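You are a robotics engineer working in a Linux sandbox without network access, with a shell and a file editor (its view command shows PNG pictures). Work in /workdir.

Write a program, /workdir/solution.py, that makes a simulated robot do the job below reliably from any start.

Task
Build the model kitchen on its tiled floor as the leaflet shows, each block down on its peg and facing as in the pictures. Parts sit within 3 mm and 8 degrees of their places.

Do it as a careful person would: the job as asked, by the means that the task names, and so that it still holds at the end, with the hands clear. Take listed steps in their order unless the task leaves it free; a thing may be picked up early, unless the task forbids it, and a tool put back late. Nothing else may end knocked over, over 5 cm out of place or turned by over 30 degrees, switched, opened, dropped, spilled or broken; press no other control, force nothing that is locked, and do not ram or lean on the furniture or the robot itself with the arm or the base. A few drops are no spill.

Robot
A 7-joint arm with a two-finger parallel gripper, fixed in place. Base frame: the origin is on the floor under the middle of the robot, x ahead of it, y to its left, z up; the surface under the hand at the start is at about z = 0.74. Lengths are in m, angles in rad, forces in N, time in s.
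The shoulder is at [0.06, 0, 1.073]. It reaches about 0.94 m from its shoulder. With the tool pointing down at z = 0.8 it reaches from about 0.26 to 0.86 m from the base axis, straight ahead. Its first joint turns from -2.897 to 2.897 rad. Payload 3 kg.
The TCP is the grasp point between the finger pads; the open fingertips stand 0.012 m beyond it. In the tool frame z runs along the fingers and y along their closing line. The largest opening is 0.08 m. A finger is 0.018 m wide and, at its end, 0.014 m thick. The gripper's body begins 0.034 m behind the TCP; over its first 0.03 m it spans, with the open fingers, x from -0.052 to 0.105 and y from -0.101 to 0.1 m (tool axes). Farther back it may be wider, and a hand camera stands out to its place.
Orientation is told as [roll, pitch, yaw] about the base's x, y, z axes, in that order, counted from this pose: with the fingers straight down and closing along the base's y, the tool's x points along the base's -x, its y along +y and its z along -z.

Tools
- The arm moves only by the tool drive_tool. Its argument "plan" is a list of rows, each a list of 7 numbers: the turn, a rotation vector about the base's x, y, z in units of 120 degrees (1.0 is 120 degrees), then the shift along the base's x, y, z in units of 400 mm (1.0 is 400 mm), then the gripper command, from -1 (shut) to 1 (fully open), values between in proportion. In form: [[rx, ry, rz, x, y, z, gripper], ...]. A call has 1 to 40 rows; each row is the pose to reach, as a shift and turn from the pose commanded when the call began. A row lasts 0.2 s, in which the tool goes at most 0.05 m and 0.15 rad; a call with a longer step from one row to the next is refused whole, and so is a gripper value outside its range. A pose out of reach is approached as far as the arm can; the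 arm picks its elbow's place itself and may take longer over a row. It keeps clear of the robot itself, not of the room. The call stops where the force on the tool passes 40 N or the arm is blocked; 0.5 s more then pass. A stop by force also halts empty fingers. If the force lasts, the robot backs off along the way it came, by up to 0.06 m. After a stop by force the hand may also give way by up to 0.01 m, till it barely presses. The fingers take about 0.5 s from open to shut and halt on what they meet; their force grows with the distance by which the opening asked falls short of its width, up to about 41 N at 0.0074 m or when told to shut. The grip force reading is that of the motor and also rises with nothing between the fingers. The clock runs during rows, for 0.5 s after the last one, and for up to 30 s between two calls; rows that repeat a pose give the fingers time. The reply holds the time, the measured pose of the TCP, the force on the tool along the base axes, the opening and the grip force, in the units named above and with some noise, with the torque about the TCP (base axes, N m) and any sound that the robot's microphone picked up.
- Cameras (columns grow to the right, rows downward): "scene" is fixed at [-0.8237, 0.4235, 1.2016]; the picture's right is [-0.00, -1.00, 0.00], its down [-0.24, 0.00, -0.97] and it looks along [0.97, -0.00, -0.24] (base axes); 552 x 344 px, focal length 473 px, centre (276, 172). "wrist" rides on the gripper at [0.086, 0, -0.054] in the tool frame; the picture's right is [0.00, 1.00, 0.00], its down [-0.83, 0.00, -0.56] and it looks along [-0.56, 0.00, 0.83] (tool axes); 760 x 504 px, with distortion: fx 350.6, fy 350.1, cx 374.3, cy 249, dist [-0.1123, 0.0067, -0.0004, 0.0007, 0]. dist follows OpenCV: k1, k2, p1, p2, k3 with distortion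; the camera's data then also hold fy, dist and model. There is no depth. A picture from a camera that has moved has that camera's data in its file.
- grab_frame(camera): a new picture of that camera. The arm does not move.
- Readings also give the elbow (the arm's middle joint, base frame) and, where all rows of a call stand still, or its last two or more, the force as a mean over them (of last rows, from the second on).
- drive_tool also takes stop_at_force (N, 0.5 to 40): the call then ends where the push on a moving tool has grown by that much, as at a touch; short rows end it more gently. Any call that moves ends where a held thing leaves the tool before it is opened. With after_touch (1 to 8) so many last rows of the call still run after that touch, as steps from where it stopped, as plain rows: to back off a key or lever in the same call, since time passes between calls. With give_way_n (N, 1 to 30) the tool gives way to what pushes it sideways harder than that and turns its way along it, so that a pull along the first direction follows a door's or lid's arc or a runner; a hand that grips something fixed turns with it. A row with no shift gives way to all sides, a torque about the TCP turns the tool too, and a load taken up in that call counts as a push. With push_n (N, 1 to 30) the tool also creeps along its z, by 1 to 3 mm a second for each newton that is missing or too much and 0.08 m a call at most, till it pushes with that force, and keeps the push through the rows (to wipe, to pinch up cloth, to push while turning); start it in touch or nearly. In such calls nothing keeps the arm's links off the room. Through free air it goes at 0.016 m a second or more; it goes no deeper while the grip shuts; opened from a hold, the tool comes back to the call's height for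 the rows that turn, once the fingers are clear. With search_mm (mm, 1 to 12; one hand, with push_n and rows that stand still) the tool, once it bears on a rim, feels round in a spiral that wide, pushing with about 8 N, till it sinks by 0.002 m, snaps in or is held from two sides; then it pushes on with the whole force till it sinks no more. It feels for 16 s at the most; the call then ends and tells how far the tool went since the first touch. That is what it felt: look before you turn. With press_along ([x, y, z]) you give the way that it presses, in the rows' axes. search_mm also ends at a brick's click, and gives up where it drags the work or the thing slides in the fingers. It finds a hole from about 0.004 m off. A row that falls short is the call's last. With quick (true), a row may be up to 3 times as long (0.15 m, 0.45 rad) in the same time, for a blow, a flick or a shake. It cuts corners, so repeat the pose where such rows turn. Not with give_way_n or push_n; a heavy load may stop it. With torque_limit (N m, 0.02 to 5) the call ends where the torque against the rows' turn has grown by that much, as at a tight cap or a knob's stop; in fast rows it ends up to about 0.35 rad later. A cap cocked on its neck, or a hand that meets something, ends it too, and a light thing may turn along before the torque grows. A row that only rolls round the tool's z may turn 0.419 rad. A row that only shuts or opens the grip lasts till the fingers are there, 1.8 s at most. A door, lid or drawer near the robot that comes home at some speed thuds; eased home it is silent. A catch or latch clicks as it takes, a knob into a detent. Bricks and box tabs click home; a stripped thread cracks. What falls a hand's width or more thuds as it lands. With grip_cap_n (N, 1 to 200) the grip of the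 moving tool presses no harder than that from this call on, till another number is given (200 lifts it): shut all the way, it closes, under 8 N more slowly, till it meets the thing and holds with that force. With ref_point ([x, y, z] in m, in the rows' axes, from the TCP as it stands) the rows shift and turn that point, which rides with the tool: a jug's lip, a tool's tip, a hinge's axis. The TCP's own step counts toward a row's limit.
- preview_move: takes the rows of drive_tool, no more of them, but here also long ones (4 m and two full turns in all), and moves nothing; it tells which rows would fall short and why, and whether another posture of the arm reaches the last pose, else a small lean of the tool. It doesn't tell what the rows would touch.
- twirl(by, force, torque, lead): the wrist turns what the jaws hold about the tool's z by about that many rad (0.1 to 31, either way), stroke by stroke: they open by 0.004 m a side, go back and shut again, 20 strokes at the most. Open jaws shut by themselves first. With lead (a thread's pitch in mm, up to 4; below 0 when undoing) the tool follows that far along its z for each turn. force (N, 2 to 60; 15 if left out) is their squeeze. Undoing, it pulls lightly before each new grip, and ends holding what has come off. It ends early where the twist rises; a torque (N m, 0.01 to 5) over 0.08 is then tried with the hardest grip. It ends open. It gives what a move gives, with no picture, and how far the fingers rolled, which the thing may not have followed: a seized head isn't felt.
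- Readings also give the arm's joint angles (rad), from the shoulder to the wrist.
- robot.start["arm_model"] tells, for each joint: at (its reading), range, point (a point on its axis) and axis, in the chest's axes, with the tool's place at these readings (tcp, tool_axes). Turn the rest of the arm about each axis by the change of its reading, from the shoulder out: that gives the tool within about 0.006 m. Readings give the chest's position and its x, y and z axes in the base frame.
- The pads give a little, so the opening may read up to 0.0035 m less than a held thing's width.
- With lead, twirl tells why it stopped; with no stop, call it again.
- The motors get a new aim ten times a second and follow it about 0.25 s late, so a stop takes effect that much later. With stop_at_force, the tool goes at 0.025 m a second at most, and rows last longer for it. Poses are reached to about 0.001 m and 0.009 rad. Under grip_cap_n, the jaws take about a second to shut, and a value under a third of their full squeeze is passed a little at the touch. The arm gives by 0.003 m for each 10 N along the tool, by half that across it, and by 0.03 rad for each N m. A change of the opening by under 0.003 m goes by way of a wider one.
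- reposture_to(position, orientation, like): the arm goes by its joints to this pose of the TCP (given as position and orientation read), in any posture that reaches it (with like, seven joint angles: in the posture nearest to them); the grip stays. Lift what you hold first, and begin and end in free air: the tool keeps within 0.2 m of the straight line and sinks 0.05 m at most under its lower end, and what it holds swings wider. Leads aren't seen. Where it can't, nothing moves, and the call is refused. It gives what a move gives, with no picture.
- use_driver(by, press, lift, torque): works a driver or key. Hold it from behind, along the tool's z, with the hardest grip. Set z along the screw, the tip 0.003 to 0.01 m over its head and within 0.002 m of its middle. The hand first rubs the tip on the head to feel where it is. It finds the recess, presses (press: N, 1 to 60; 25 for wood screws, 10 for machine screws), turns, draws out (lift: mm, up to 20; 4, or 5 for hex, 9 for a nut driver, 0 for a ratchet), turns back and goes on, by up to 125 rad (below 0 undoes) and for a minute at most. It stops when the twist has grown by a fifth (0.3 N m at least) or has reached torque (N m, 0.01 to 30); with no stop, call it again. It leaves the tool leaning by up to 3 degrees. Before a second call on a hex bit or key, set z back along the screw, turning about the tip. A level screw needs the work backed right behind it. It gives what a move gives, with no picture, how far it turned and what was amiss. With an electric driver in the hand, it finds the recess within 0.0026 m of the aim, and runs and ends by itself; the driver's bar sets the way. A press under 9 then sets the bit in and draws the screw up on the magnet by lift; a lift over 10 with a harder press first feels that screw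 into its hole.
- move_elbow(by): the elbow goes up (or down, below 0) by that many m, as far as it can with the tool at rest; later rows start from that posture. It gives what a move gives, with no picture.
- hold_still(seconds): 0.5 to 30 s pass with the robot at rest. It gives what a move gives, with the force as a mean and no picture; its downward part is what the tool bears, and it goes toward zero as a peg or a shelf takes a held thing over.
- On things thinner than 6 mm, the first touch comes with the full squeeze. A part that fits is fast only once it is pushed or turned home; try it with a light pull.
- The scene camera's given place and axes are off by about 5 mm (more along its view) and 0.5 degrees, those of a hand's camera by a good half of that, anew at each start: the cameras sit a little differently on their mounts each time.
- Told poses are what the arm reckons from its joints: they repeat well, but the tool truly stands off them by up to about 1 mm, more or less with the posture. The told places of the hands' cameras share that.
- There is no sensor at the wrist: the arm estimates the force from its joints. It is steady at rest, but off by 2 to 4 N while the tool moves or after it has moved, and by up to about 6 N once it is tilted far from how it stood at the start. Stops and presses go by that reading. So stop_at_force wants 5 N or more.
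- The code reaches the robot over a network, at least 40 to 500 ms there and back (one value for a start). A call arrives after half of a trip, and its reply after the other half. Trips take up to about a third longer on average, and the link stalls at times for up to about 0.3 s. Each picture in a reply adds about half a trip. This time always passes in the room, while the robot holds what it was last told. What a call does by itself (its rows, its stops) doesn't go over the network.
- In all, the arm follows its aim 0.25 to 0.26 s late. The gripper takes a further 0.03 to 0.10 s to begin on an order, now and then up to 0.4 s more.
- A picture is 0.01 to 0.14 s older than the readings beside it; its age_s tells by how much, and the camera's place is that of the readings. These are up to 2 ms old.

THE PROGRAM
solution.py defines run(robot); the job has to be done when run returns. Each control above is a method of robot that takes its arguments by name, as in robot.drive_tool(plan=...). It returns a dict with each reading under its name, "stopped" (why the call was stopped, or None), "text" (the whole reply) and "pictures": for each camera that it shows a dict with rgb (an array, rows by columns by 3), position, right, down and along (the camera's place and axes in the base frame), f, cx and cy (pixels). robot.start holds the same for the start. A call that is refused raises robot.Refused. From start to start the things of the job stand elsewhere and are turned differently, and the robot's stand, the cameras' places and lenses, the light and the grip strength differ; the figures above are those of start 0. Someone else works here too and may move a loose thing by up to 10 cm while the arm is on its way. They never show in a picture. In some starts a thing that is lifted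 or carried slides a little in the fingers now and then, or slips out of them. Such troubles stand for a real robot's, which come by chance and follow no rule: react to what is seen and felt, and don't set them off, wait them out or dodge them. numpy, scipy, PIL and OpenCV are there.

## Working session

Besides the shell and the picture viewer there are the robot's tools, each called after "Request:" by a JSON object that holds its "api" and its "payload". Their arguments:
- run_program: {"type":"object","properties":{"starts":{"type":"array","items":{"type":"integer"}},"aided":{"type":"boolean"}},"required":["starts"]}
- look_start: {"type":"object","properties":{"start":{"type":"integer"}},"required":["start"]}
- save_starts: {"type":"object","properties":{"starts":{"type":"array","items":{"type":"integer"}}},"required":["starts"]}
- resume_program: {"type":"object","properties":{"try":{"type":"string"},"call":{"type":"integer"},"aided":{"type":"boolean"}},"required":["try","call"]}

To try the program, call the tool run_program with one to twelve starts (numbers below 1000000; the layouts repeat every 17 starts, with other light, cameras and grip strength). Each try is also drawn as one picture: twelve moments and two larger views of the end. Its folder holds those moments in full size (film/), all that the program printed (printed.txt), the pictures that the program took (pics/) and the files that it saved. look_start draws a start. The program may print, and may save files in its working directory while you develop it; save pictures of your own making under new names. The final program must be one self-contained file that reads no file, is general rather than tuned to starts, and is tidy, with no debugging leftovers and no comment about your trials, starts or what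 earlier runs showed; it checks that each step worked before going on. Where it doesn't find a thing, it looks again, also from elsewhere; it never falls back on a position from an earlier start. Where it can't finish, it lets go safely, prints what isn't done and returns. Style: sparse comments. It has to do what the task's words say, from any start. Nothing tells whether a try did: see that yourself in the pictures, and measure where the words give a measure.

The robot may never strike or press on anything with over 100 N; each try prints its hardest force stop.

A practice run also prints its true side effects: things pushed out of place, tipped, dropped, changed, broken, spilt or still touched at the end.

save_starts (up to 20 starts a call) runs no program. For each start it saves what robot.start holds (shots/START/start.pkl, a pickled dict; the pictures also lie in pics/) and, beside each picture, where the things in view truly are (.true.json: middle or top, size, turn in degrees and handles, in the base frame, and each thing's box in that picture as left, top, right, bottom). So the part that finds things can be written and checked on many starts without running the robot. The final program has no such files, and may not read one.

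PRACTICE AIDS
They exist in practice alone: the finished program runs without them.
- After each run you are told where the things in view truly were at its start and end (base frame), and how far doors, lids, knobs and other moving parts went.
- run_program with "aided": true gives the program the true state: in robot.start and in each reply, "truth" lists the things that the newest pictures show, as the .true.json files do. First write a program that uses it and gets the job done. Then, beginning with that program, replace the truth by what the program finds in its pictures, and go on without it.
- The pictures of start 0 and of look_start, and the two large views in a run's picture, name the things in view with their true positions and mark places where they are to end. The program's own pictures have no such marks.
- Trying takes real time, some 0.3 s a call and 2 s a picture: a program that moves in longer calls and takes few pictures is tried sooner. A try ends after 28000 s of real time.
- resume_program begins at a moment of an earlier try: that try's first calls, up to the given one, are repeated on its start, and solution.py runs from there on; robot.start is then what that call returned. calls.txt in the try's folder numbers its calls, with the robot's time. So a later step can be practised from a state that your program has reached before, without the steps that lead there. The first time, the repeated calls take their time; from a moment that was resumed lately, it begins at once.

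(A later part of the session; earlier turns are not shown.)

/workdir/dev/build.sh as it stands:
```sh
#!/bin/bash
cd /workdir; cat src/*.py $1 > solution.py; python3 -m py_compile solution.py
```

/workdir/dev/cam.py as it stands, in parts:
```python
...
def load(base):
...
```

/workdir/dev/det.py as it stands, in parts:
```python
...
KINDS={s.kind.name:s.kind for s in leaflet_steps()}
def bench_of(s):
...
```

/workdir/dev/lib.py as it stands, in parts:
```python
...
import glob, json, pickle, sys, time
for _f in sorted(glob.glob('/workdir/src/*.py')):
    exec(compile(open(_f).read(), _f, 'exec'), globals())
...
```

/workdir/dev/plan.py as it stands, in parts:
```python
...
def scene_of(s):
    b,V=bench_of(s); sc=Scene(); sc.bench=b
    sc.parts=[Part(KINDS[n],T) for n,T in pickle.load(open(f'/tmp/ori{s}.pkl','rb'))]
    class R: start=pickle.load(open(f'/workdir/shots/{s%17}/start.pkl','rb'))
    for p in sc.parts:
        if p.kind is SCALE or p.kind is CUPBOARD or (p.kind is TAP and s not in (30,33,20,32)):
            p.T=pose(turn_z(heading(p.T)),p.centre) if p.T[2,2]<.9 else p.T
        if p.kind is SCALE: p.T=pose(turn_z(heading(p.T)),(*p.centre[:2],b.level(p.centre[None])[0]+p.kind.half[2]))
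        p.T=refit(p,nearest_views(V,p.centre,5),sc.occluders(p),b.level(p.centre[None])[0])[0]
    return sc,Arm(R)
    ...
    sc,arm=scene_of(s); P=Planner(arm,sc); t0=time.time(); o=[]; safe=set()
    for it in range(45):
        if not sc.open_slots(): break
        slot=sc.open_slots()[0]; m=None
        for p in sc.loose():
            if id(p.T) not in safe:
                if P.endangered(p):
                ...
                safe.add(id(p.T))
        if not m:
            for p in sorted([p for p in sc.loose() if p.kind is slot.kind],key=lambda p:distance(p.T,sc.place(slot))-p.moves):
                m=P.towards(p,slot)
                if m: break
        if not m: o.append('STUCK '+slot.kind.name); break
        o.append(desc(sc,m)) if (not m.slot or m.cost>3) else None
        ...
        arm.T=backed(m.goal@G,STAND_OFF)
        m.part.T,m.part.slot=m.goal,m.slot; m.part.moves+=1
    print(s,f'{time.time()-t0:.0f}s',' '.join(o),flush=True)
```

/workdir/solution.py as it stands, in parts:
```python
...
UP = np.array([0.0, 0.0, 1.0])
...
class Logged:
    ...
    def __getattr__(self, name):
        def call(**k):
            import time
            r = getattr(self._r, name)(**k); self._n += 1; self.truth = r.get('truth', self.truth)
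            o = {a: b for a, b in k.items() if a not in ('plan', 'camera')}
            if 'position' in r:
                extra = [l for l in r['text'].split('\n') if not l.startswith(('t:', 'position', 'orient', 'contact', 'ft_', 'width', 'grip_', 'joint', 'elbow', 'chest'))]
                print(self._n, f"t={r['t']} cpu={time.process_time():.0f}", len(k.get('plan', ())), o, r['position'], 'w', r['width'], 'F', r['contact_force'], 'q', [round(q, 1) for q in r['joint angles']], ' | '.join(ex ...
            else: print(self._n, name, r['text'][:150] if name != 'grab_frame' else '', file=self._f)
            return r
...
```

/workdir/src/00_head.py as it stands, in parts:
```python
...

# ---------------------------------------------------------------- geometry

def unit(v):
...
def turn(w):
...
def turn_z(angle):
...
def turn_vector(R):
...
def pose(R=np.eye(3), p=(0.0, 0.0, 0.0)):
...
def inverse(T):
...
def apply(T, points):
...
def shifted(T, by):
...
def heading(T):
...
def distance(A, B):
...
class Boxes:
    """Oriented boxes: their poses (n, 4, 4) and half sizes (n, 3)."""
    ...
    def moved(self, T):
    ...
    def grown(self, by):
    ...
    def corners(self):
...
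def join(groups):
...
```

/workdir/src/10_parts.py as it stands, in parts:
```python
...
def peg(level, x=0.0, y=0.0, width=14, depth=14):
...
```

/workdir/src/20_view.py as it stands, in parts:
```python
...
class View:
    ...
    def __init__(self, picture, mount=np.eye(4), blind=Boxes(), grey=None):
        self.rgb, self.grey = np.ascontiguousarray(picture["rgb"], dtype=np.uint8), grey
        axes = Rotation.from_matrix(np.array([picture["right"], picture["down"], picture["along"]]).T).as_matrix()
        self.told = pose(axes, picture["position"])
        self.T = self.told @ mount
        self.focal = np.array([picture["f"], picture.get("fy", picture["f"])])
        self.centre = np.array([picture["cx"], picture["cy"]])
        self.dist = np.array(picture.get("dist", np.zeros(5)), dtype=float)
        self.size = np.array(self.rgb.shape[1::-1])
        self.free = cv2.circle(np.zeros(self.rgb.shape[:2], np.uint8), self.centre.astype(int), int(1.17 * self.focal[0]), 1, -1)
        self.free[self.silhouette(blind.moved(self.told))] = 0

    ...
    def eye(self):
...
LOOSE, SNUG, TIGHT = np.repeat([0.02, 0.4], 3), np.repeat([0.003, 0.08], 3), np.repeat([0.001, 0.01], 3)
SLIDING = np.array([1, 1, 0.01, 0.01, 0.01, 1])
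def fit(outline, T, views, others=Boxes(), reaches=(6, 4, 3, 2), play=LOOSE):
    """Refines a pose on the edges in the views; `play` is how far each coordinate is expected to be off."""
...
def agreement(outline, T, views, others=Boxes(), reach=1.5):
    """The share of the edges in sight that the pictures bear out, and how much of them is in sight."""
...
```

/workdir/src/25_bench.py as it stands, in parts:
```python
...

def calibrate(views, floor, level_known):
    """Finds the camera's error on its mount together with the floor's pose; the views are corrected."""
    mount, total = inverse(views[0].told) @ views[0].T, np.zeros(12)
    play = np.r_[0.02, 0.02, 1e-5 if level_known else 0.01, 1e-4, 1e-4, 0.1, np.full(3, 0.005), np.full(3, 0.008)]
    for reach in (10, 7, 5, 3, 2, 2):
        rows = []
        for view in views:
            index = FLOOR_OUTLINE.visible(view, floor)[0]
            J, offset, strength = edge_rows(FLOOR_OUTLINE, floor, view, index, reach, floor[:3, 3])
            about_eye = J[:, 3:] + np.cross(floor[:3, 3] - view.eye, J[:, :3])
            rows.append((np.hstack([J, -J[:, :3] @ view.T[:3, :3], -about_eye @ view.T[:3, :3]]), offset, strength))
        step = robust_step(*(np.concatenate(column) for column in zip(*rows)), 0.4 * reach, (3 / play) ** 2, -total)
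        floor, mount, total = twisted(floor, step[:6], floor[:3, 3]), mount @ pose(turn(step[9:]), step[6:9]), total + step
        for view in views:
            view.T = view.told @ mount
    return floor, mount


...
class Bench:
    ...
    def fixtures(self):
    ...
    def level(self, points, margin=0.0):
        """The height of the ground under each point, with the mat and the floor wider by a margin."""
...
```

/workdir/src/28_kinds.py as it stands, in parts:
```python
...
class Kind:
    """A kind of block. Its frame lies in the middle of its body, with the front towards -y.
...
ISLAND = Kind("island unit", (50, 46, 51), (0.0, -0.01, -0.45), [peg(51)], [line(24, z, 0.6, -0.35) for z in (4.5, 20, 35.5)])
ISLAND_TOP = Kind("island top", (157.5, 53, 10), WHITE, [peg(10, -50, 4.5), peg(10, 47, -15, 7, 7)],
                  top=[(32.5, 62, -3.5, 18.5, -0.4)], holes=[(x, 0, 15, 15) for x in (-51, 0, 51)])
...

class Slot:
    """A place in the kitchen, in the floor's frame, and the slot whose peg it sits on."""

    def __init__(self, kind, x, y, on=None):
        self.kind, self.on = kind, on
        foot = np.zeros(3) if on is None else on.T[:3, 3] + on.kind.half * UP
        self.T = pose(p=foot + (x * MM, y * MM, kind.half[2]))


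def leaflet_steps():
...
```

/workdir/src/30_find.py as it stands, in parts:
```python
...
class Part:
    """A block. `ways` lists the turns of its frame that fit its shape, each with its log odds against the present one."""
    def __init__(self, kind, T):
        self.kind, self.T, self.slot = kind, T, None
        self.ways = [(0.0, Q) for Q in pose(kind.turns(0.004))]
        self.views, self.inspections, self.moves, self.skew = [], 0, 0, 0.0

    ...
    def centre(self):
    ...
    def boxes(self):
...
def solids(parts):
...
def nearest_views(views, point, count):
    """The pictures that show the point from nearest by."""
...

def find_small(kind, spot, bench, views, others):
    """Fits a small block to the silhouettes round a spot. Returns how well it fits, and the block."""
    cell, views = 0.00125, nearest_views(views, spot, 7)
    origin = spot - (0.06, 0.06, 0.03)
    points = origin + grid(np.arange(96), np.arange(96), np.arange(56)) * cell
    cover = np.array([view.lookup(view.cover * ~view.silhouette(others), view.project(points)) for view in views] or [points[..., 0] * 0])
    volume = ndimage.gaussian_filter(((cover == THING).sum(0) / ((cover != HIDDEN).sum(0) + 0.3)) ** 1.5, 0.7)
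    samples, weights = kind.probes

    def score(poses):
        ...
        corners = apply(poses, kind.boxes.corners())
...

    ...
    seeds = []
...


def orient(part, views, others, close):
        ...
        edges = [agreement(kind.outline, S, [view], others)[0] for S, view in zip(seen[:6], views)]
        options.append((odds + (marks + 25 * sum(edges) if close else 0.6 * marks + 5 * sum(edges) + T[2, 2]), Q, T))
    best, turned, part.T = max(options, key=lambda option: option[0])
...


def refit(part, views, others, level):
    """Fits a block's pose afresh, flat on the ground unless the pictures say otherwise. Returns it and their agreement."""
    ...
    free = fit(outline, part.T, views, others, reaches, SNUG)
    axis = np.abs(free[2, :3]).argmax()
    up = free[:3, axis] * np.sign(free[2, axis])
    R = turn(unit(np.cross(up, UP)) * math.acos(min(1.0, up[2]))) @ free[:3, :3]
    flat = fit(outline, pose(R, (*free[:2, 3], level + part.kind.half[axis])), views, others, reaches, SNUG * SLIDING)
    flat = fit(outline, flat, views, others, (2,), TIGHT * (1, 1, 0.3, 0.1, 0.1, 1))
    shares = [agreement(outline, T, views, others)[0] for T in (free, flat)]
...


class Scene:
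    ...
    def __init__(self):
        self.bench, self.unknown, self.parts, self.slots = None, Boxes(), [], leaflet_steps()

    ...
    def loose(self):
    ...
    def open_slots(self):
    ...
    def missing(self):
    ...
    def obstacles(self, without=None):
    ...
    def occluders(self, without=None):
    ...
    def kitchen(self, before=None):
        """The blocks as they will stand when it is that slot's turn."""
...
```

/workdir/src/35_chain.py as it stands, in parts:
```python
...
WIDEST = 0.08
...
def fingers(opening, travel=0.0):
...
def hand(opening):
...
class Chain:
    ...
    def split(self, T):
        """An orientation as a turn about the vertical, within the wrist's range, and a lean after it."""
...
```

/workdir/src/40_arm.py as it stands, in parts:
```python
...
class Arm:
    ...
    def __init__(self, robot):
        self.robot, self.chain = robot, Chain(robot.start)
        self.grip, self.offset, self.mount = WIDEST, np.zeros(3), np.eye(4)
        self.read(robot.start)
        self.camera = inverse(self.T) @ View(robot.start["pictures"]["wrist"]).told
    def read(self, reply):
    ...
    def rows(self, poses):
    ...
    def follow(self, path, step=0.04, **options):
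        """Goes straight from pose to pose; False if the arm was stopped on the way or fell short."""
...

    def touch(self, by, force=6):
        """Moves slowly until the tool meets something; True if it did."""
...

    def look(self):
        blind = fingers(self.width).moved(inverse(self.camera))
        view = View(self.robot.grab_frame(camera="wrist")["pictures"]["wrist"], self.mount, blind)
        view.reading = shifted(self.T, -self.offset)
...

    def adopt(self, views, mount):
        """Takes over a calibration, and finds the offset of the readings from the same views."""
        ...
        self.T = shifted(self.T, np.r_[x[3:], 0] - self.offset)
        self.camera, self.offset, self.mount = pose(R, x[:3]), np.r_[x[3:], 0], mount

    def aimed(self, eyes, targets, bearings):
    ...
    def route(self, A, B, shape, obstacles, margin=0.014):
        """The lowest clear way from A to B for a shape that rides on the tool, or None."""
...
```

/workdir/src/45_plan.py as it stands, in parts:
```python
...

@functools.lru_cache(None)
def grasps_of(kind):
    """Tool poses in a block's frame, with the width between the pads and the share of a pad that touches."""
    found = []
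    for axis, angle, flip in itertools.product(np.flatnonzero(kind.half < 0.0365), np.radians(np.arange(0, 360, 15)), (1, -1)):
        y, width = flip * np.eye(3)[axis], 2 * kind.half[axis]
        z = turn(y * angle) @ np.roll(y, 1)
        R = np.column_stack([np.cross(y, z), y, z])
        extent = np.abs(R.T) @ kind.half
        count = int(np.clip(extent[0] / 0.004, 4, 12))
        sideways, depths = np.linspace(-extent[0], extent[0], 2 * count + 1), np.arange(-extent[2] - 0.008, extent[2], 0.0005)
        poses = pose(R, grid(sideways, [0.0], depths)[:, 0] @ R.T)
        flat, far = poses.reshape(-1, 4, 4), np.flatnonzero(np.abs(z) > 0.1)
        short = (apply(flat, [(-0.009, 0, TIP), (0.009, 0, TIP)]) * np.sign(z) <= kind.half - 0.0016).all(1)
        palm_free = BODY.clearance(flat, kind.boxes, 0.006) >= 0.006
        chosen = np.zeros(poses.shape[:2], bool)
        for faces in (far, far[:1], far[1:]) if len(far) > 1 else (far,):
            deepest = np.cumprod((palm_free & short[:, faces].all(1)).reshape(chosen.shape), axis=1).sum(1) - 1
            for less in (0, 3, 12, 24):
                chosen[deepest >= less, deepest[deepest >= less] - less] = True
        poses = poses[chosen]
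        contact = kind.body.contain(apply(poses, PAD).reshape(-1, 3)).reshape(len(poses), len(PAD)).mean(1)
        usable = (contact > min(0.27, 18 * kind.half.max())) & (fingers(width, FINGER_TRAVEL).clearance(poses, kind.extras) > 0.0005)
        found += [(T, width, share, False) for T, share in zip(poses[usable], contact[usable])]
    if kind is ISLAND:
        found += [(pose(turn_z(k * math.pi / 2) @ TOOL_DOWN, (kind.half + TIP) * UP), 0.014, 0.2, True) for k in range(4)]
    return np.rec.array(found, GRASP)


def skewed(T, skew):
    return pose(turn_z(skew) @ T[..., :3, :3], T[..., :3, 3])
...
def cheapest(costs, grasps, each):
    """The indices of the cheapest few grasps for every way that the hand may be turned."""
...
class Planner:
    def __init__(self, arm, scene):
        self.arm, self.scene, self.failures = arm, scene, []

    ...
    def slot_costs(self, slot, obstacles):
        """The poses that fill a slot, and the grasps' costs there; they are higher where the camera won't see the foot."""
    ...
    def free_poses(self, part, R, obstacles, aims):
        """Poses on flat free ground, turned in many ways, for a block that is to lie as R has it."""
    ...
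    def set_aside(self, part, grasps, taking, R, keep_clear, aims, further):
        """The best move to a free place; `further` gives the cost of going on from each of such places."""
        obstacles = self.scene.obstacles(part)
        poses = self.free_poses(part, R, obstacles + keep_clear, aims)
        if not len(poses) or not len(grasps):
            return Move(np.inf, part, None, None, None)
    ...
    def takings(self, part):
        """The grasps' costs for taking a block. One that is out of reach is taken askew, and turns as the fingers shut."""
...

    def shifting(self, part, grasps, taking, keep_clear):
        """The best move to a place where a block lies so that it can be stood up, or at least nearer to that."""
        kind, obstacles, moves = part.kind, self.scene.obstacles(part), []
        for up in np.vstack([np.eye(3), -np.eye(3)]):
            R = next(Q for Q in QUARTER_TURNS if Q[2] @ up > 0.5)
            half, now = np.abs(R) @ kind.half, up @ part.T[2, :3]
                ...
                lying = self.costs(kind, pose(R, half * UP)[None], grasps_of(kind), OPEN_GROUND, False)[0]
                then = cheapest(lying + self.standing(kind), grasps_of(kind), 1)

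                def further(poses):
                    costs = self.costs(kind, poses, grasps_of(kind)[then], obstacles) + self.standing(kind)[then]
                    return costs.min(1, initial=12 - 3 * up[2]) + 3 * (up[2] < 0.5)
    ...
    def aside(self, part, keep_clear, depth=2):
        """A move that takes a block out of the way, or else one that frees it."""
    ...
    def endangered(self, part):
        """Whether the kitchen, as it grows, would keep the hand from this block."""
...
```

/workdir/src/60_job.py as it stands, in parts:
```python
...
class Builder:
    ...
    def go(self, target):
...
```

View /workdir/pics/a.png

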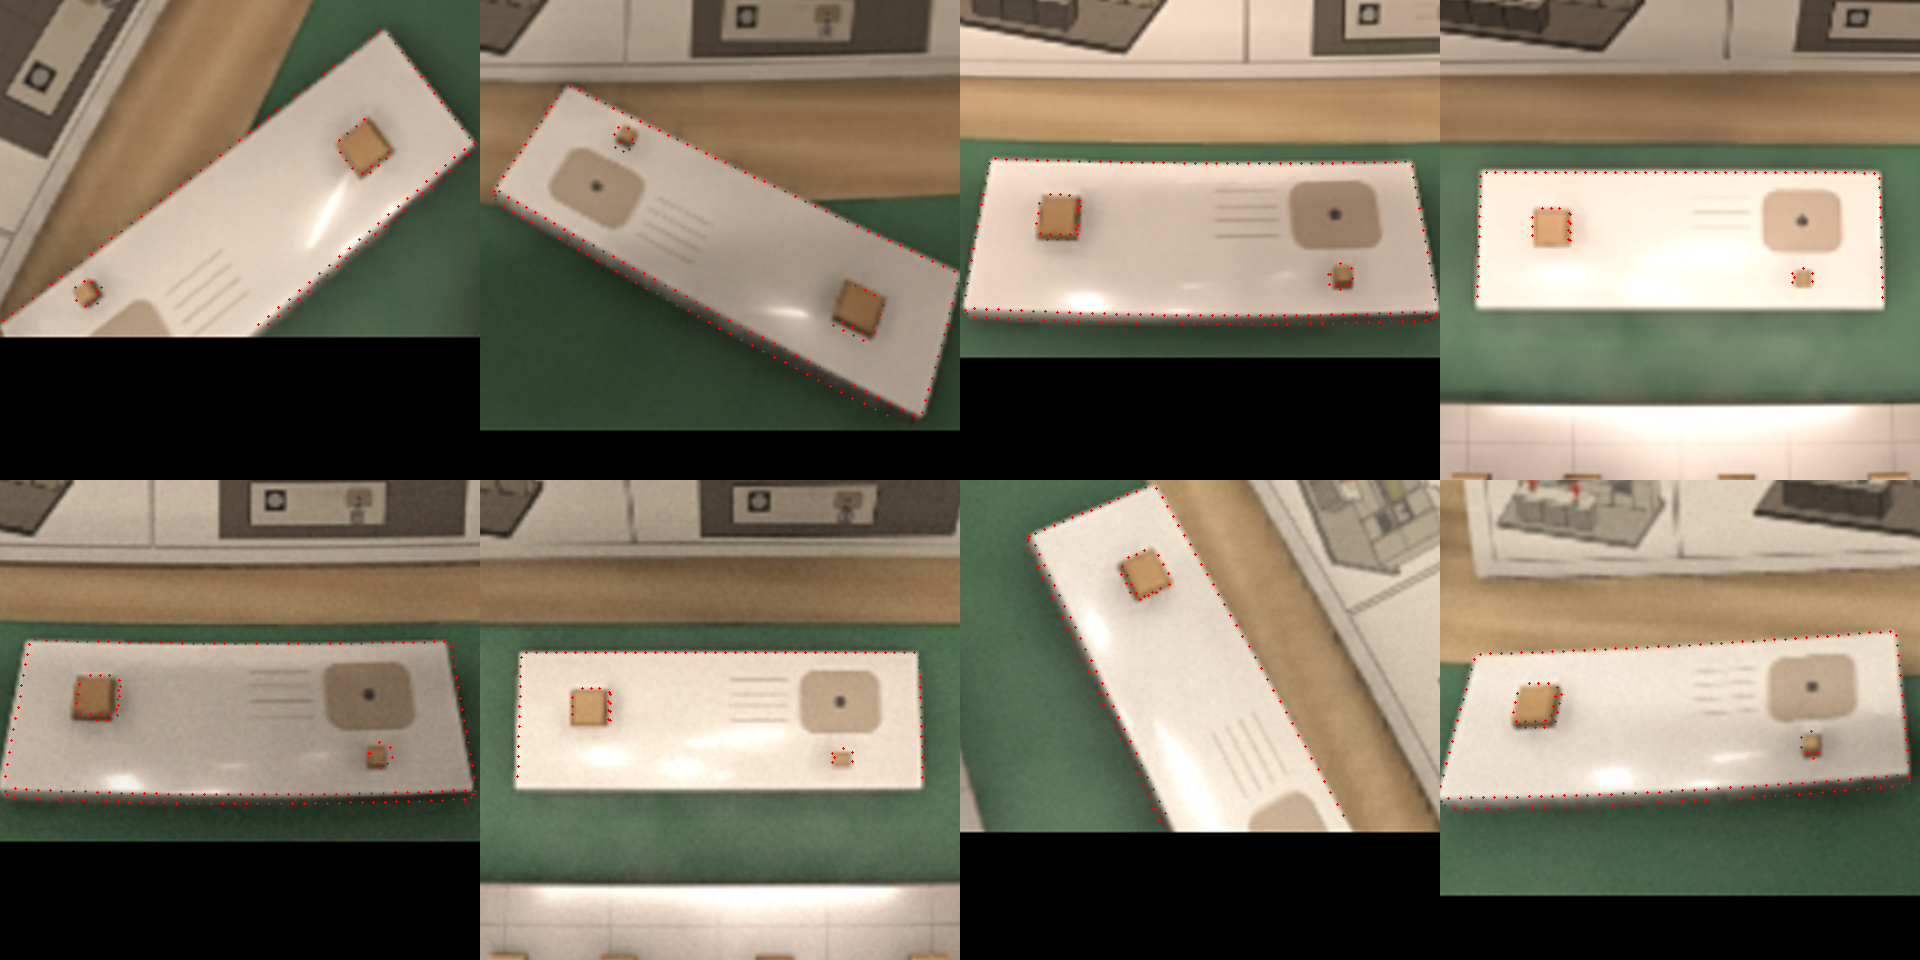

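```bash
cd /workdir; cat > /tmp/t.py <<'E'
exec(open('dev/det.py').read().split("if __name__")[0])
D=[]
for s in (17,18,21,23,24,25,27,29,31,32):
    b,V=bench_of(s); F=[Part(KINDS[n],T) for n,T in pickle.load(open(f'/tmp/ori{s}.pkl','rb'))]
    p=[q for q in F if q.kind is ISLAND_TOP][0]; oth=b.occluders()+solids([q for q in F if q is not p]); vs=nearest_views(V,p.centre,8)
    D.append((p,oth,vs,b.level(p.centre[None])[0]))
for L,W,t in [(157.5,w,t) for w in (53,54,55) for t in (9,10,11)]+[(l,54,10) for l in (157,158,159,160)]:
    k=Kind('t',(L,W,t),WHITE); r=[]; 
    for p,oth,vs,lev in D:
        T=pose(turn_z(heading(p.T)),(*p.centre[:2],lev+t/2000))
        T=fit(k.outline,T,vs,oth,(5,3,2,2),SNUG*SLIDING); T2=fit(k.outline,T,vs,oth,(5,3,2,2),SNUG)
        r.append((agreement(k.outline,T,vs,oth,.8)[0],agreement(k.outline,T2,vs,oth,.8)[0],(T2[2,3]-T[2,3])*1000,abs(T2[2,1])))
    print(L,W,t,np.mean(r,0))
E
python3 /tmp/t.py
```

```text
157.5 53 9 [0.4651 0.666  1.8806 0.0363]
157.5 53 10 [0.5707 0.6981 0.958  0.0349]
157.5 53 11 [0.6379 0.7019 0.1608 0.032 ]
157.5 54 9 [0.5609 0.6797 1.9572 0.0094]
157.5 54 10 [0.6558 0.7058 0.9747 0.0085]
157.5 54 11 [0.6952 0.703  0.197  0.0056]
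157.5 55 9 [0.5586 0.6581 2.0014 0.0157]
157.5 55 10 [0.6228 0.6759 0.9796 0.0162]
157.5 55 11 [0.6293 0.6643 0.2624 0.0203]
157 54 10 [0.636  0.6899 1.0168 0.0084]
158 54 10 [0.672  0.7135 0.8899 0.0088]
159 54 10 [0.6751 0.7022 0.7036 0.0095]
160 54 10 [0.641  0.6676 0.5997 0.01  ]
```

```bash
cd /workdir; cp /tmp/new/*.py src/; cat > dev/ed.py <<'E'
def sub(p,a,b,n=1):
    s=open(p).read(); assert a in s,(p,a); open(p,'w').write(s.replace(a,b) if n==0 else s.replace(a,b,n))
def span(p,a,b=None):
    s=open(p).read(); i=s.index(a); return s[i:s.index(b,i)] if b else s[i:]
def rep(p,a,b,new): sub(p,span(p,a,b),new)
import glob
HEAD,PARTS,VIEW,BENCH,KINDS,FIND,CHAIN,ARM,PLAN,SCOUT,JOB=sorted(glob.glob('/workdir/src/*.py'))
E
python3 - <<'E'
exec(open('dev/ed.py').read())
sub(KINDS,'(157.5, 53, 10), WHITE, [peg(10, -50, 4.5), peg(10, 47, -15, 7, 7)]','(158, 54, 11), WHITE, [peg(11, -50, 4.5), peg(11, 47, -15, 7, 7)]')
sub(KINDS,'''

class Slot:''','''SMALL = (SCALE, TAP)


class Slot:''')
sub(BENCH,'def calibrate(views, floor, level_known):','def calibrate(views, floor):')
sub(BENCH,'1e-5 if level_known else 0.01','0.01')
sub(FIND,'def refit(part, views, others, level):','def refit(part, views, others, bench):')
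rep(FIND,"    axis = np.abs(free[2, :3]).argmax()\n    up = free","    flat = fit(outline, flat","""    flat = fit(outline, laid_flat(part.kind, free, bench), views, others, reaches, SNUG * SLIDING)
""")
sub(FIND,'def refit(','''def laid_flat(kind, T, bench):
    """The pose that a block takes if it tips onto its lowest face."""
    axis = np.abs(T[2, :3]).argmax()
    up = T[:3, axis] * np.sign(T[2, axis])
    R = turn(unit(np.cross(up, UP)) * math.acos(min(1.0, up[2]))) @ T[:3, :3]
    foot = T[:3, 3] - up * kind.half[axis]
    return pose(R, (*foot[:2], bench.level(foot[None])[0] + kind.half[axis]))


def refit(''')
sub(FIND,"0.6 * marks + 5 * sum(edges) + T[2, 2]","0.6 * marks + 5 * sum(edges) + 3 * T[2, 2]")
sub(FIND,"self.views, self.inspections, self.moves, self.skew = [], 0, 0, 0.0","self.views, self.inspected, self.inspections, self.moves, self.skew = [], False, 0, 0, 0.0")
sub(FIND,"""        self.bench, self.unknown, self.parts, self.slots = None, Boxes(), [], leaflet_steps()""","""        self.bench, self.unknown, self.parts, self.slots = None, Boxes(), [], leaflet_steps()""")
sub(JOB,"scene.blocked += part.kind.body.moved(goal)","scene.unknown += part.kind.body.moved(goal).grown(0.01)")
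sub(HEAD,"# ---------------------------------------------------------------- geometry","""class Mishap(Exception):
    \"\"\"A step did not work, and is to be tried again.\"\"\"


class Unfinished(Exception):
    \"\"\"The job can't be finished.\"\"\"


# ---------------------------------------------------------------- geometry""")
# arm
sub(ARM,"        self.grip, self.offset, self.mount = WIDEST, np.zeros(3), np.eye(4)\n","        self.grip, self.load = WIDEST, Boxes()\n        self.offset, self.mount, self.grey = np.zeros(3), np.eye(4), None\n")
rep(ARM,"    def touch(","    def look(",'''    def creep(self, target, step):
        """Goes slowly to a pose; False if something is in the way."""
        return any(self.follow([target], step, stop_at_force=8) or distance(self.T, target) < 0.0012 for _ in range(2))

    def touch(self, depth):
        """Goes down until the tool meets something; True if it did."""
        self.follow([shifted(self.T, -depth * UP)], 0.0015, stop_at_force=7)
        return bool(self.stopped)

    def settle(self, target, point):
        """Corrects the tool's pose until a point that rides on it is where it should be."""
        for _ in range(3):
            error = apply(target, point) - apply(self.T, point)
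            if np.linalg.norm(error[:2]) > 0.0004:
                self.follow([shifted(self.T, error)] * 2)

    def feel_for_hole(self):
        self.read(self.robot.drive_tool(plan=self.rows(np.array([self.T] * 3)), push_n=9, search_mm=4, press_along=[0, 0, -1]))

    def shape(self):
        return hand(self.width) + self.load

    def travel(self, target, obstacles, opening):
        """Goes clear of the obstacles to a pose; False if there is no way or the arm did not get there."""
        shape = self.shape() if len(self.load) else hand(min(opening, self.width)) + fingers(max(opening, self.width))
        path = self.route(self.T, target, shape, obstacles)
        if path is None:
            return False
        self.grip = opening
        return self.follow(np.concatenate([path, target[None]]))

''')
sub(ARM,'["wrist"], self.mount, blind)','["wrist"], self.mount, blind, self.grey)')
sub(ARM,"def adopt(self, views, mount):","def adopt(self, views, mount, grey):")
sub(ARM,"        self.camera, self.offset, self.mount = pose(R, x[:3]), np.r_[x[3:], 0], mount\n","        self.camera, self.offset, self.mount, self.grey = pose(R, x[:3]), np.r_[x[3:], 0], mount, grey\n        for view in views:\n            view.grey = grey\n")
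# planner: leaning put-downs
sub(PLAN,'''def skewed(T, skew):''','''def stances(kind):
    """Upright, and the leans from which a block rights itself when it is let go."""
    leans = np.minimum(0.55 * np.arctan(kind.half[1::-1] / np.ptp(kind.boxes.corners()[:, 2]) * (3 if kind is TAP else 2)), 0.35)
    return [np.eye(3)] + [turn(sign * lean * axis) for lean, axis in zip(leans, np.eye(3)) for sign in (-1, 1) if lean > 0.14]


def skewed(T, skew):''')
rep(PLAN,"    @functools.lru_cache(None)\n    def standing","    def shifting(",'''    @functools.lru_cache(None)
    def standing(self, kind):
        """For each stance of a block, the grasps' costs for leaving it thus on open ground."""
        poses = np.array([pose(R, np.abs(R[2]) @ kind.half * UP) for R in stances(kind)])
        costs = self.costs(kind, poses, grasps_of(kind), OPEN_GROUND, False) + 2 * (poses[:, 2:3, 2] < 1)
        return np.where(grasps_of(kind).by_peg, np.inf, costs)

    def staging(self, part, slot, taking, keep_clear=Boxes()):
        """The best move that stands a block up where it can be taken for its slot."""
        scene, kind, grasps = self.scene, part.kind, grasps_of(part.kind)
        goals, leaving = self.slot_costs(slot, scene.bench.fixtures() + scene.kitchen(slot))
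        last, later, due = cheapest(leaving.min(0), grasps, 2), scene.obstacles(part) + scene.kitchen(slot), not len(keep_clear)

        def further(poses):
            poses = np.array([laid_flat(kind, T, scene.bench) for T in poses])
            carrying = distance(poses, goals[0])[:, None] * (1.5 + 25 * due * grasps.by_peg[last])
            return (self.costs(kind, poses, grasps[last], later) + leaving.min(0)[last] + carrying).min(1, initial=np.inf)

        aims = [(part.centre, 1.5, 4, 0.09), (goals[0][:3, 3], 1.5, 2, 0.09)]
        if due and grasps.by_peg[last].any():
            aims.append((goals[0][:3, 3], 20.0, 8, 0.025))
        for R, standing in zip(stances(kind), self.standing(kind)):
            first = cheapest(taking + standing, grasps, 3)
            move = self.set_aside(part, grasps[first], taking[first], R, keep_clear + kind.body.moved(goals[0]), aims, further)
            if np.isfinite(move.cost):
                break
        return move

''')
sub(PLAN,"cheapest(lying + self.standing(kind), grasps_of(kind), 1)","cheapest(lying + standing, grasps_of(kind), 1)")
sub(PLAN,"obstacles) + self.standing(kind)[then]","obstacles) + standing[then]")
sub(PLAN,"        kind, obstacles, moves = part.kind, self.scene.obstacles(part), []\n","        kind, obstacles, moves = part.kind, self.scene.obstacles(part), []\n        standing = self.standing(kind).min(0)\n")
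sub(PLAN,"""        poses = self.free_poses(part, R, obstacles + keep_clear, aims)
        if not len(poses) or not len(grasps):""","""        poses = self.free_poses(part, R, obstacles + keep_clear, aims) if len(grasps) else []
        if not len(poses):""")
sub(PLAN,"self.arm, self.scene, self.failures = arm, scene, []","self.arm, self.scene, self.failures, self.safe = arm, scene, [], {}")
s=open(PLAN).read()+'''
    def rescue(self):
        """A move that takes an endangered block to a safe place, or None if there is no need."""
        for part in self.scene.loose():
            if part not in self.safe or distance(part.T, self.safe[part]) > 0.01:
                move = self.aside(part, part.boxes) if part.moves < 3 and self.endangered(part) else None
                if move:
                    return move
                self.safe[part] = part.T
        return None
'''
open(PLAN,'w').write(s)
sub('dev/plan.py',"b.level(p.centre[None])[0])[0]","b)[0]")
rep('dev/plan.py',"        for p in sc.loose():\n            if id","        if not m:\n            for","        m=P.rescue()\n        if m: o.append('!')\n")
sub('dev/plan.py',"m.part.T,m.part.slot=m.goal,m.slot;","m.part.T,m.part.slot=(m.goal if m.slot else laid_flat(m.part.kind,m.goal,sc.bench)),m.slot;")
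sub('dev/plan.py',"range(45)","range(36)")
sub('dev/plan.py',"if not m: o.append('STUCK '+slot.kind.name); break","if not m:\n            g=grasps_of(p.kind); o.append(f'STUCK {slot.kind.name} r={np.linalg.norm((p.centre-arm.chain.shoulder)[:2]):.3f} {p.T[2]} {P.costs(p.kind,p.T[None],g,sc.obstacles(p),False).min()} {P.takings(p).min()}'); break")
E
cat > dev/logger.py <<'E'


import pickle, time, traceback
class Logged:
    def __init__(self, robot):
        self._r, self._n, self._f, self.pics = robot, 0, open('log.txt', 'w', buffering=1), 0
        self.start, self.Refused, self.t = robot.start, robot.Refused, 0
    def note(self, *a): print('#', *a, file=self._f)
    def __getattr__(self, name):
        def call(**k):
            r = getattr(self._r, name)(**k); self._n += 1; self.t = r.get('t', self.t)
            o = {a: b for a, b in k.items() if a not in ('plan', 'camera')}
            if name == 'grab_frame': self.pics += 1; print(' ', self._n, 'pic', self.pics, file=self._f)
            elif 'position' in r:
                print(' ', self._n, f"t={r['t']:.0f} cpu={time.process_time():.0f} n={len(k.get('plan', ()))}", o or '', r['position'], 'w', r['width'], 'F', r['contact_force'], 'q', *[f'{q:.1f}' for q in r['joint angles']], str(r['stopped'] or '')[:75], str(r.get('sound') or r.get('sounds') or ''), file=self._f)
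            return r
        return call
def _fmt(x, B):
    if isinstance(x, Part): return f'<{x.kind.name} {_fmt(x.T, B)} riv{len(x.rivals)}>'
    if isinstance(x, (Slot,)): return 'slot'
    if isinstance(x, Move): return f'Move({x.cost:.1f} {_fmt(x.part, B)} -> {_fmt(x.goal, B)} {"SLOT" if x.slot else "aside"})'
    if isinstance(x, np.record): return f'grasp(w{x.width*1000:.0f} c{x.contact:.2f} at{np.round(x.pose[:3,3]*1000)} z{np.round(x.pose[:3,2],2)} x{np.round(x.pose[:3,0],1)})'
    if isinstance(x, np.ndarray) and x.shape == (4, 4):
        L = inverse(B.scene.bench.floor) @ x if B.scene.bench else x
        return f'({L[0,3]*1000:.1f},{L[1,3]*1000:.1f},{L[2,3]*1000:.1f} y{math.degrees(heading(L)):.1f} t{math.degrees(math.acos(np.clip(L[2,2],-1,1))):.1f})'
    if isinstance(x, tuple): return ' '.join(_fmt(y, B) for y in x)
    if isinstance(x, (float, np.floating)): return f'{x:.4f}'
    if isinstance(x, (View, list, Boxes)): return ''
    return str(x)
_run, _Builder = run, Builder
def run(robot):
    global Builder
    R = Logged(robot); B = _Builder(R); Builder = lambda robot: B; states = []
    if 'RESUME' in globals(): RESUME(B)
    def trace(obj, name, before=False, extra=None, only=None):
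        f = getattr(obj, name)
        def g(*a, **k):
            if before: R.note(name, _fmt(a, B))
            try: r = f(*a, **k)
            except (Mishap, Unfinished) as e:
                if not getattr(e, 'told', 0): R.note('!!', name, e); e.told = 1
                raise
            if not before and (not only or only(r)): R.note(name, _fmt(a, B), '=>', _fmt(r, B), extra(*a) if extra else '')
            return r
        setattr(obj, name, g)
    def state():
        return dict(call=R._n, pic=R.pics, T=B.arm.T, width=B.arm.width, hold=B.hold, held=B.held and B.held.kind.name, floor=B.scene.bench and B.scene.bench.floor,
                    parts=[(p.kind.name, p.T, p.slot and B.scene.slots.index(p.slot), p.ways, p.inspected) for p in B.scene.parts])
    look = B.arm.look
    def look2():
        v = look(); states.append(state()); v.number = R.pics
        d = (v.told @ inverse(B.arm.camera))[:3, 3] - B.arm.T[:3, 3]
        if B.scene.bench and np.abs(d).max() > 0.0005: R.note('creep', np.round(d * 1000, 1))
        return v
    B.arm.look = look2
    def holdinfo(*a):
        D = B.hold @ B.grasp.pose
        return f'share {B.share:.2f} d {np.round((B.hold[:3,3]-inverse(B.grasp.pose)[:3,3])*1000,1)} rot {np.round(np.degrees(turn_vector(D[:3,:3])),1)}'
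    for n in ('take', 'put', 'set_down'): trace(B, n, True)
    for n in ('inspect', 'recover', 'check_kitchen'): trace(B.scout, n, True)
    trace(B, 'check_hold', extra=holdinfo); trace(B, 'lower', extra=lambda goal, *a: _fmt(B.arm.T @ B.hold, B)); trace(B, 'travel', only=lambda r: 0)
    trace(B.scout, 'update', extra=lambda *a: 'missing ' + str([k.name for k in B.scene.missing()]) + '\n# ' + '\n# '.join(_fmt(p, B) for p in B.scene.loose()))
    trace(B.scout, 'track'); trace(B.scout, 'locate'); trace(B.scout, 'misfit'); trace(B.scout, 'watch', only=lambda r: 0); trace(B.arm, 'route', only=lambda r: r is None)
    G = globals()
    for n in ('refit', 'find_small'):
        def w(f=G[n], n=n):
            def g(*a, **k):
                r = f(*a, **k)
                if not len(B.scene.unknown) or n == 'find_small': R.note('   ', n, _fmt(r, B))
                return r
            return g
        G[n] = w()
    o = G['orient']
    def o2(part, views, others, close):
        o(part, views, others, close)
        if close: R.note('    orient', part.kind.name, np.round(sorted([-x for x, Q in part.ways])[:5], 1))
    G['orient'] = o2
    ag = G['agreement']; last = [None]
    def ag2(*a, **k):
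        last[0] = ag(*a, **k); return last[0]
    G['agreement'] = ag2
    trace(B.scout, 'absent', extra=lambda p, *a: f'{last[0][0]:.2f} {last[0][1]/len(p.kind.outline.points):.2f}', only=lambda r: r or last[0][0] < .45 and last[0][1] > 30)
    loc = B.scout.locate
    def loc2(*a):
        r = loc(*a); R.note('    locate share', np.round(last[0], 2)); return r
    B.scout.locate = loc2
    try: _run(R)
    except Exception:
        R.note(traceback.format_exc()); print(traceback.format_exc()[-900:])
    finally:
        print(f't={R.t:.0f} cpu={time.process_time():.0f} pics={R.pics} open={len(B.scene.open_slots())}')
        b = B.scene.bench
        pickle.dump(dict(states=states, mount=B.arm.mount, camera=B.arm.camera, grey=B.arm.grey, offset=B.arm.offset,
                         bench=b and {k: (v.poses, v.halves) if isinstance(v, Boxes) else v for k, v in vars(b).items()}), open('log.pkl', 'wb'))
E
dev/build.sh dev/logger.py; (python3 dev/plan.py 17 20 27 19 > /tmp/o1 2>&1 & python3 dev/plan.py 18 30 33 28 >/tmp/o2 2>&1; wait); cat /tmp/o1 /tmp/o2
```

```text
17 93s ! isl>(258,90):6.0/0/0 isl>(189,-69):0.6/15/15 isl>(-180,-79):9.2/16/30 islP:7.7/0/0 isl:4.5/0/0 STUCK scale r=0.779 [-0.      0.0001  1.      0.7443] inf inf
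20 86s ! isl>(251,-39):6.6/15/15 hoo>(-388,-79):6.6/0/0 hoo:3.4/60/30 ove>(-118,160):1.3/0/0 cof>(-408,130):2.5/45/45 isl>(251,100):1.0/15/15 isl>(-188,-49):8.7/0/0 islP:8.1/0/0 isl>(181,-79):1.5/0/0 isl:4.1/0/0 tap>(381,20):8.4/0/0 tap>(381,20):4.3/30/42 STUCK scale r=0.752 [0.1705 0.1211 0.9779 0.7478] inf inf
27 52s ! isl>(-329,-20):5.7/0/0 lar>(99,170):1.5/13/45 isl>(30,-9):6.5/15/15 islP:5.7/0/0 isl>(260,30):1.9/12/30 isl:4.0/0/0 STUCK tap r=0.850 [-0.0001  0.0001  1.      0.7459] inf inf
19 52s wid>(2,0):2.3/30/41 fri>(542,-79):4.8/15/15 fri:3.6/30/60 isl>(62,-49):6.5/0/0 islP:6.1/0/0 STUCK island top r=0.675 [0.0006 0.0006 1.     0.7547] inf inf
18 102s ! isl>(-589,-69):6.6/0/0 cup>(-249,10):0.6/0/0 lar>(110,170):1.2/30/30 isl>(30,-9):6.5/15/15 islP:5.8/0/0 isl>(300,-19):1.6/4/15 isl:4.4/0/0 STUCK scale r=0.880 [ 0.     -0.0001  1.      0.754 ] 0.5683624405588826 inf
30 52s ! isl>(540,-79):6.4/0/0 ove>(-409,-49):3.6/45/45 isl>(30,-9):6.7/15/15 islP:5.8/0/0 isl:4.4/0/0 tap>(370,-9):9.7/15/15 tap>(370,-9):4.0/30/42
33 64s ! isl>(-560,-79):6.5/0/0 low>(-200,120):0.7/0/0 hoo>(-190,-29):4.0/15/62 isl>(-180,-79):0.9/15/15 isl>(29,-9):7.0/15/15 islP:5.7/0/0 isl:4.3/0/0 tap>(359,-69):9.4/0/0 tap:5.2/30/60
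28 57s low:4.1/30/30 ove>(-221,80):2.4/15/15 fri>(578,-39):5.1/30/30 fri>(408,20):2.3/30/60 lar>(88,170):1.6/21/60 isl>(28,-9):6.2/15/15 islP:5.6/0/0 isl>(238,120):1.6/15/15 STUCK island top r=0.864 [-0.003  -0.1838  0.983   0.7514] 1.087143872698051 inf
```

```bash
cd /workdir && ls && wc -l src/*.py dev/*.py
```

```text
__pycache__
dev
pics
runs
shots
solution.py
src
start0
   171 src/00_head.py
    23 src/10_parts.py
   278 src/20_view.py
   112 src/25_bench.py
   136 src/28_kinds.py
   293 src/30_find.py
    76 src/35_chain.py
   148 src/40_arm.py
   281 src/45_plan.py
   219 src/50_scout.py
   233 src/60_job.py
    40 dev/ba.py
    32 dev/basic.py
    24 dev/cam.py
    22 dev/crops.py
    24 dev/det.py
    20 dev/e1.py
    22 dev/e2.py
    48 dev/e3.py
    26 dev/e4.py
    81 dev/e5.py
    60 dev/e6.py
     6 dev/e7.py
     7 dev/ed.py
    36 dev/faces.py
    11 dev/fake.py
    53 dev/geom.py
    40 dev/lib.py
    94 dev/logger.py
    19 dev/marks.py
    10 dev/marks2.py
    21 dev/ori.py
    36 dev/plan.py
  2702 total
```

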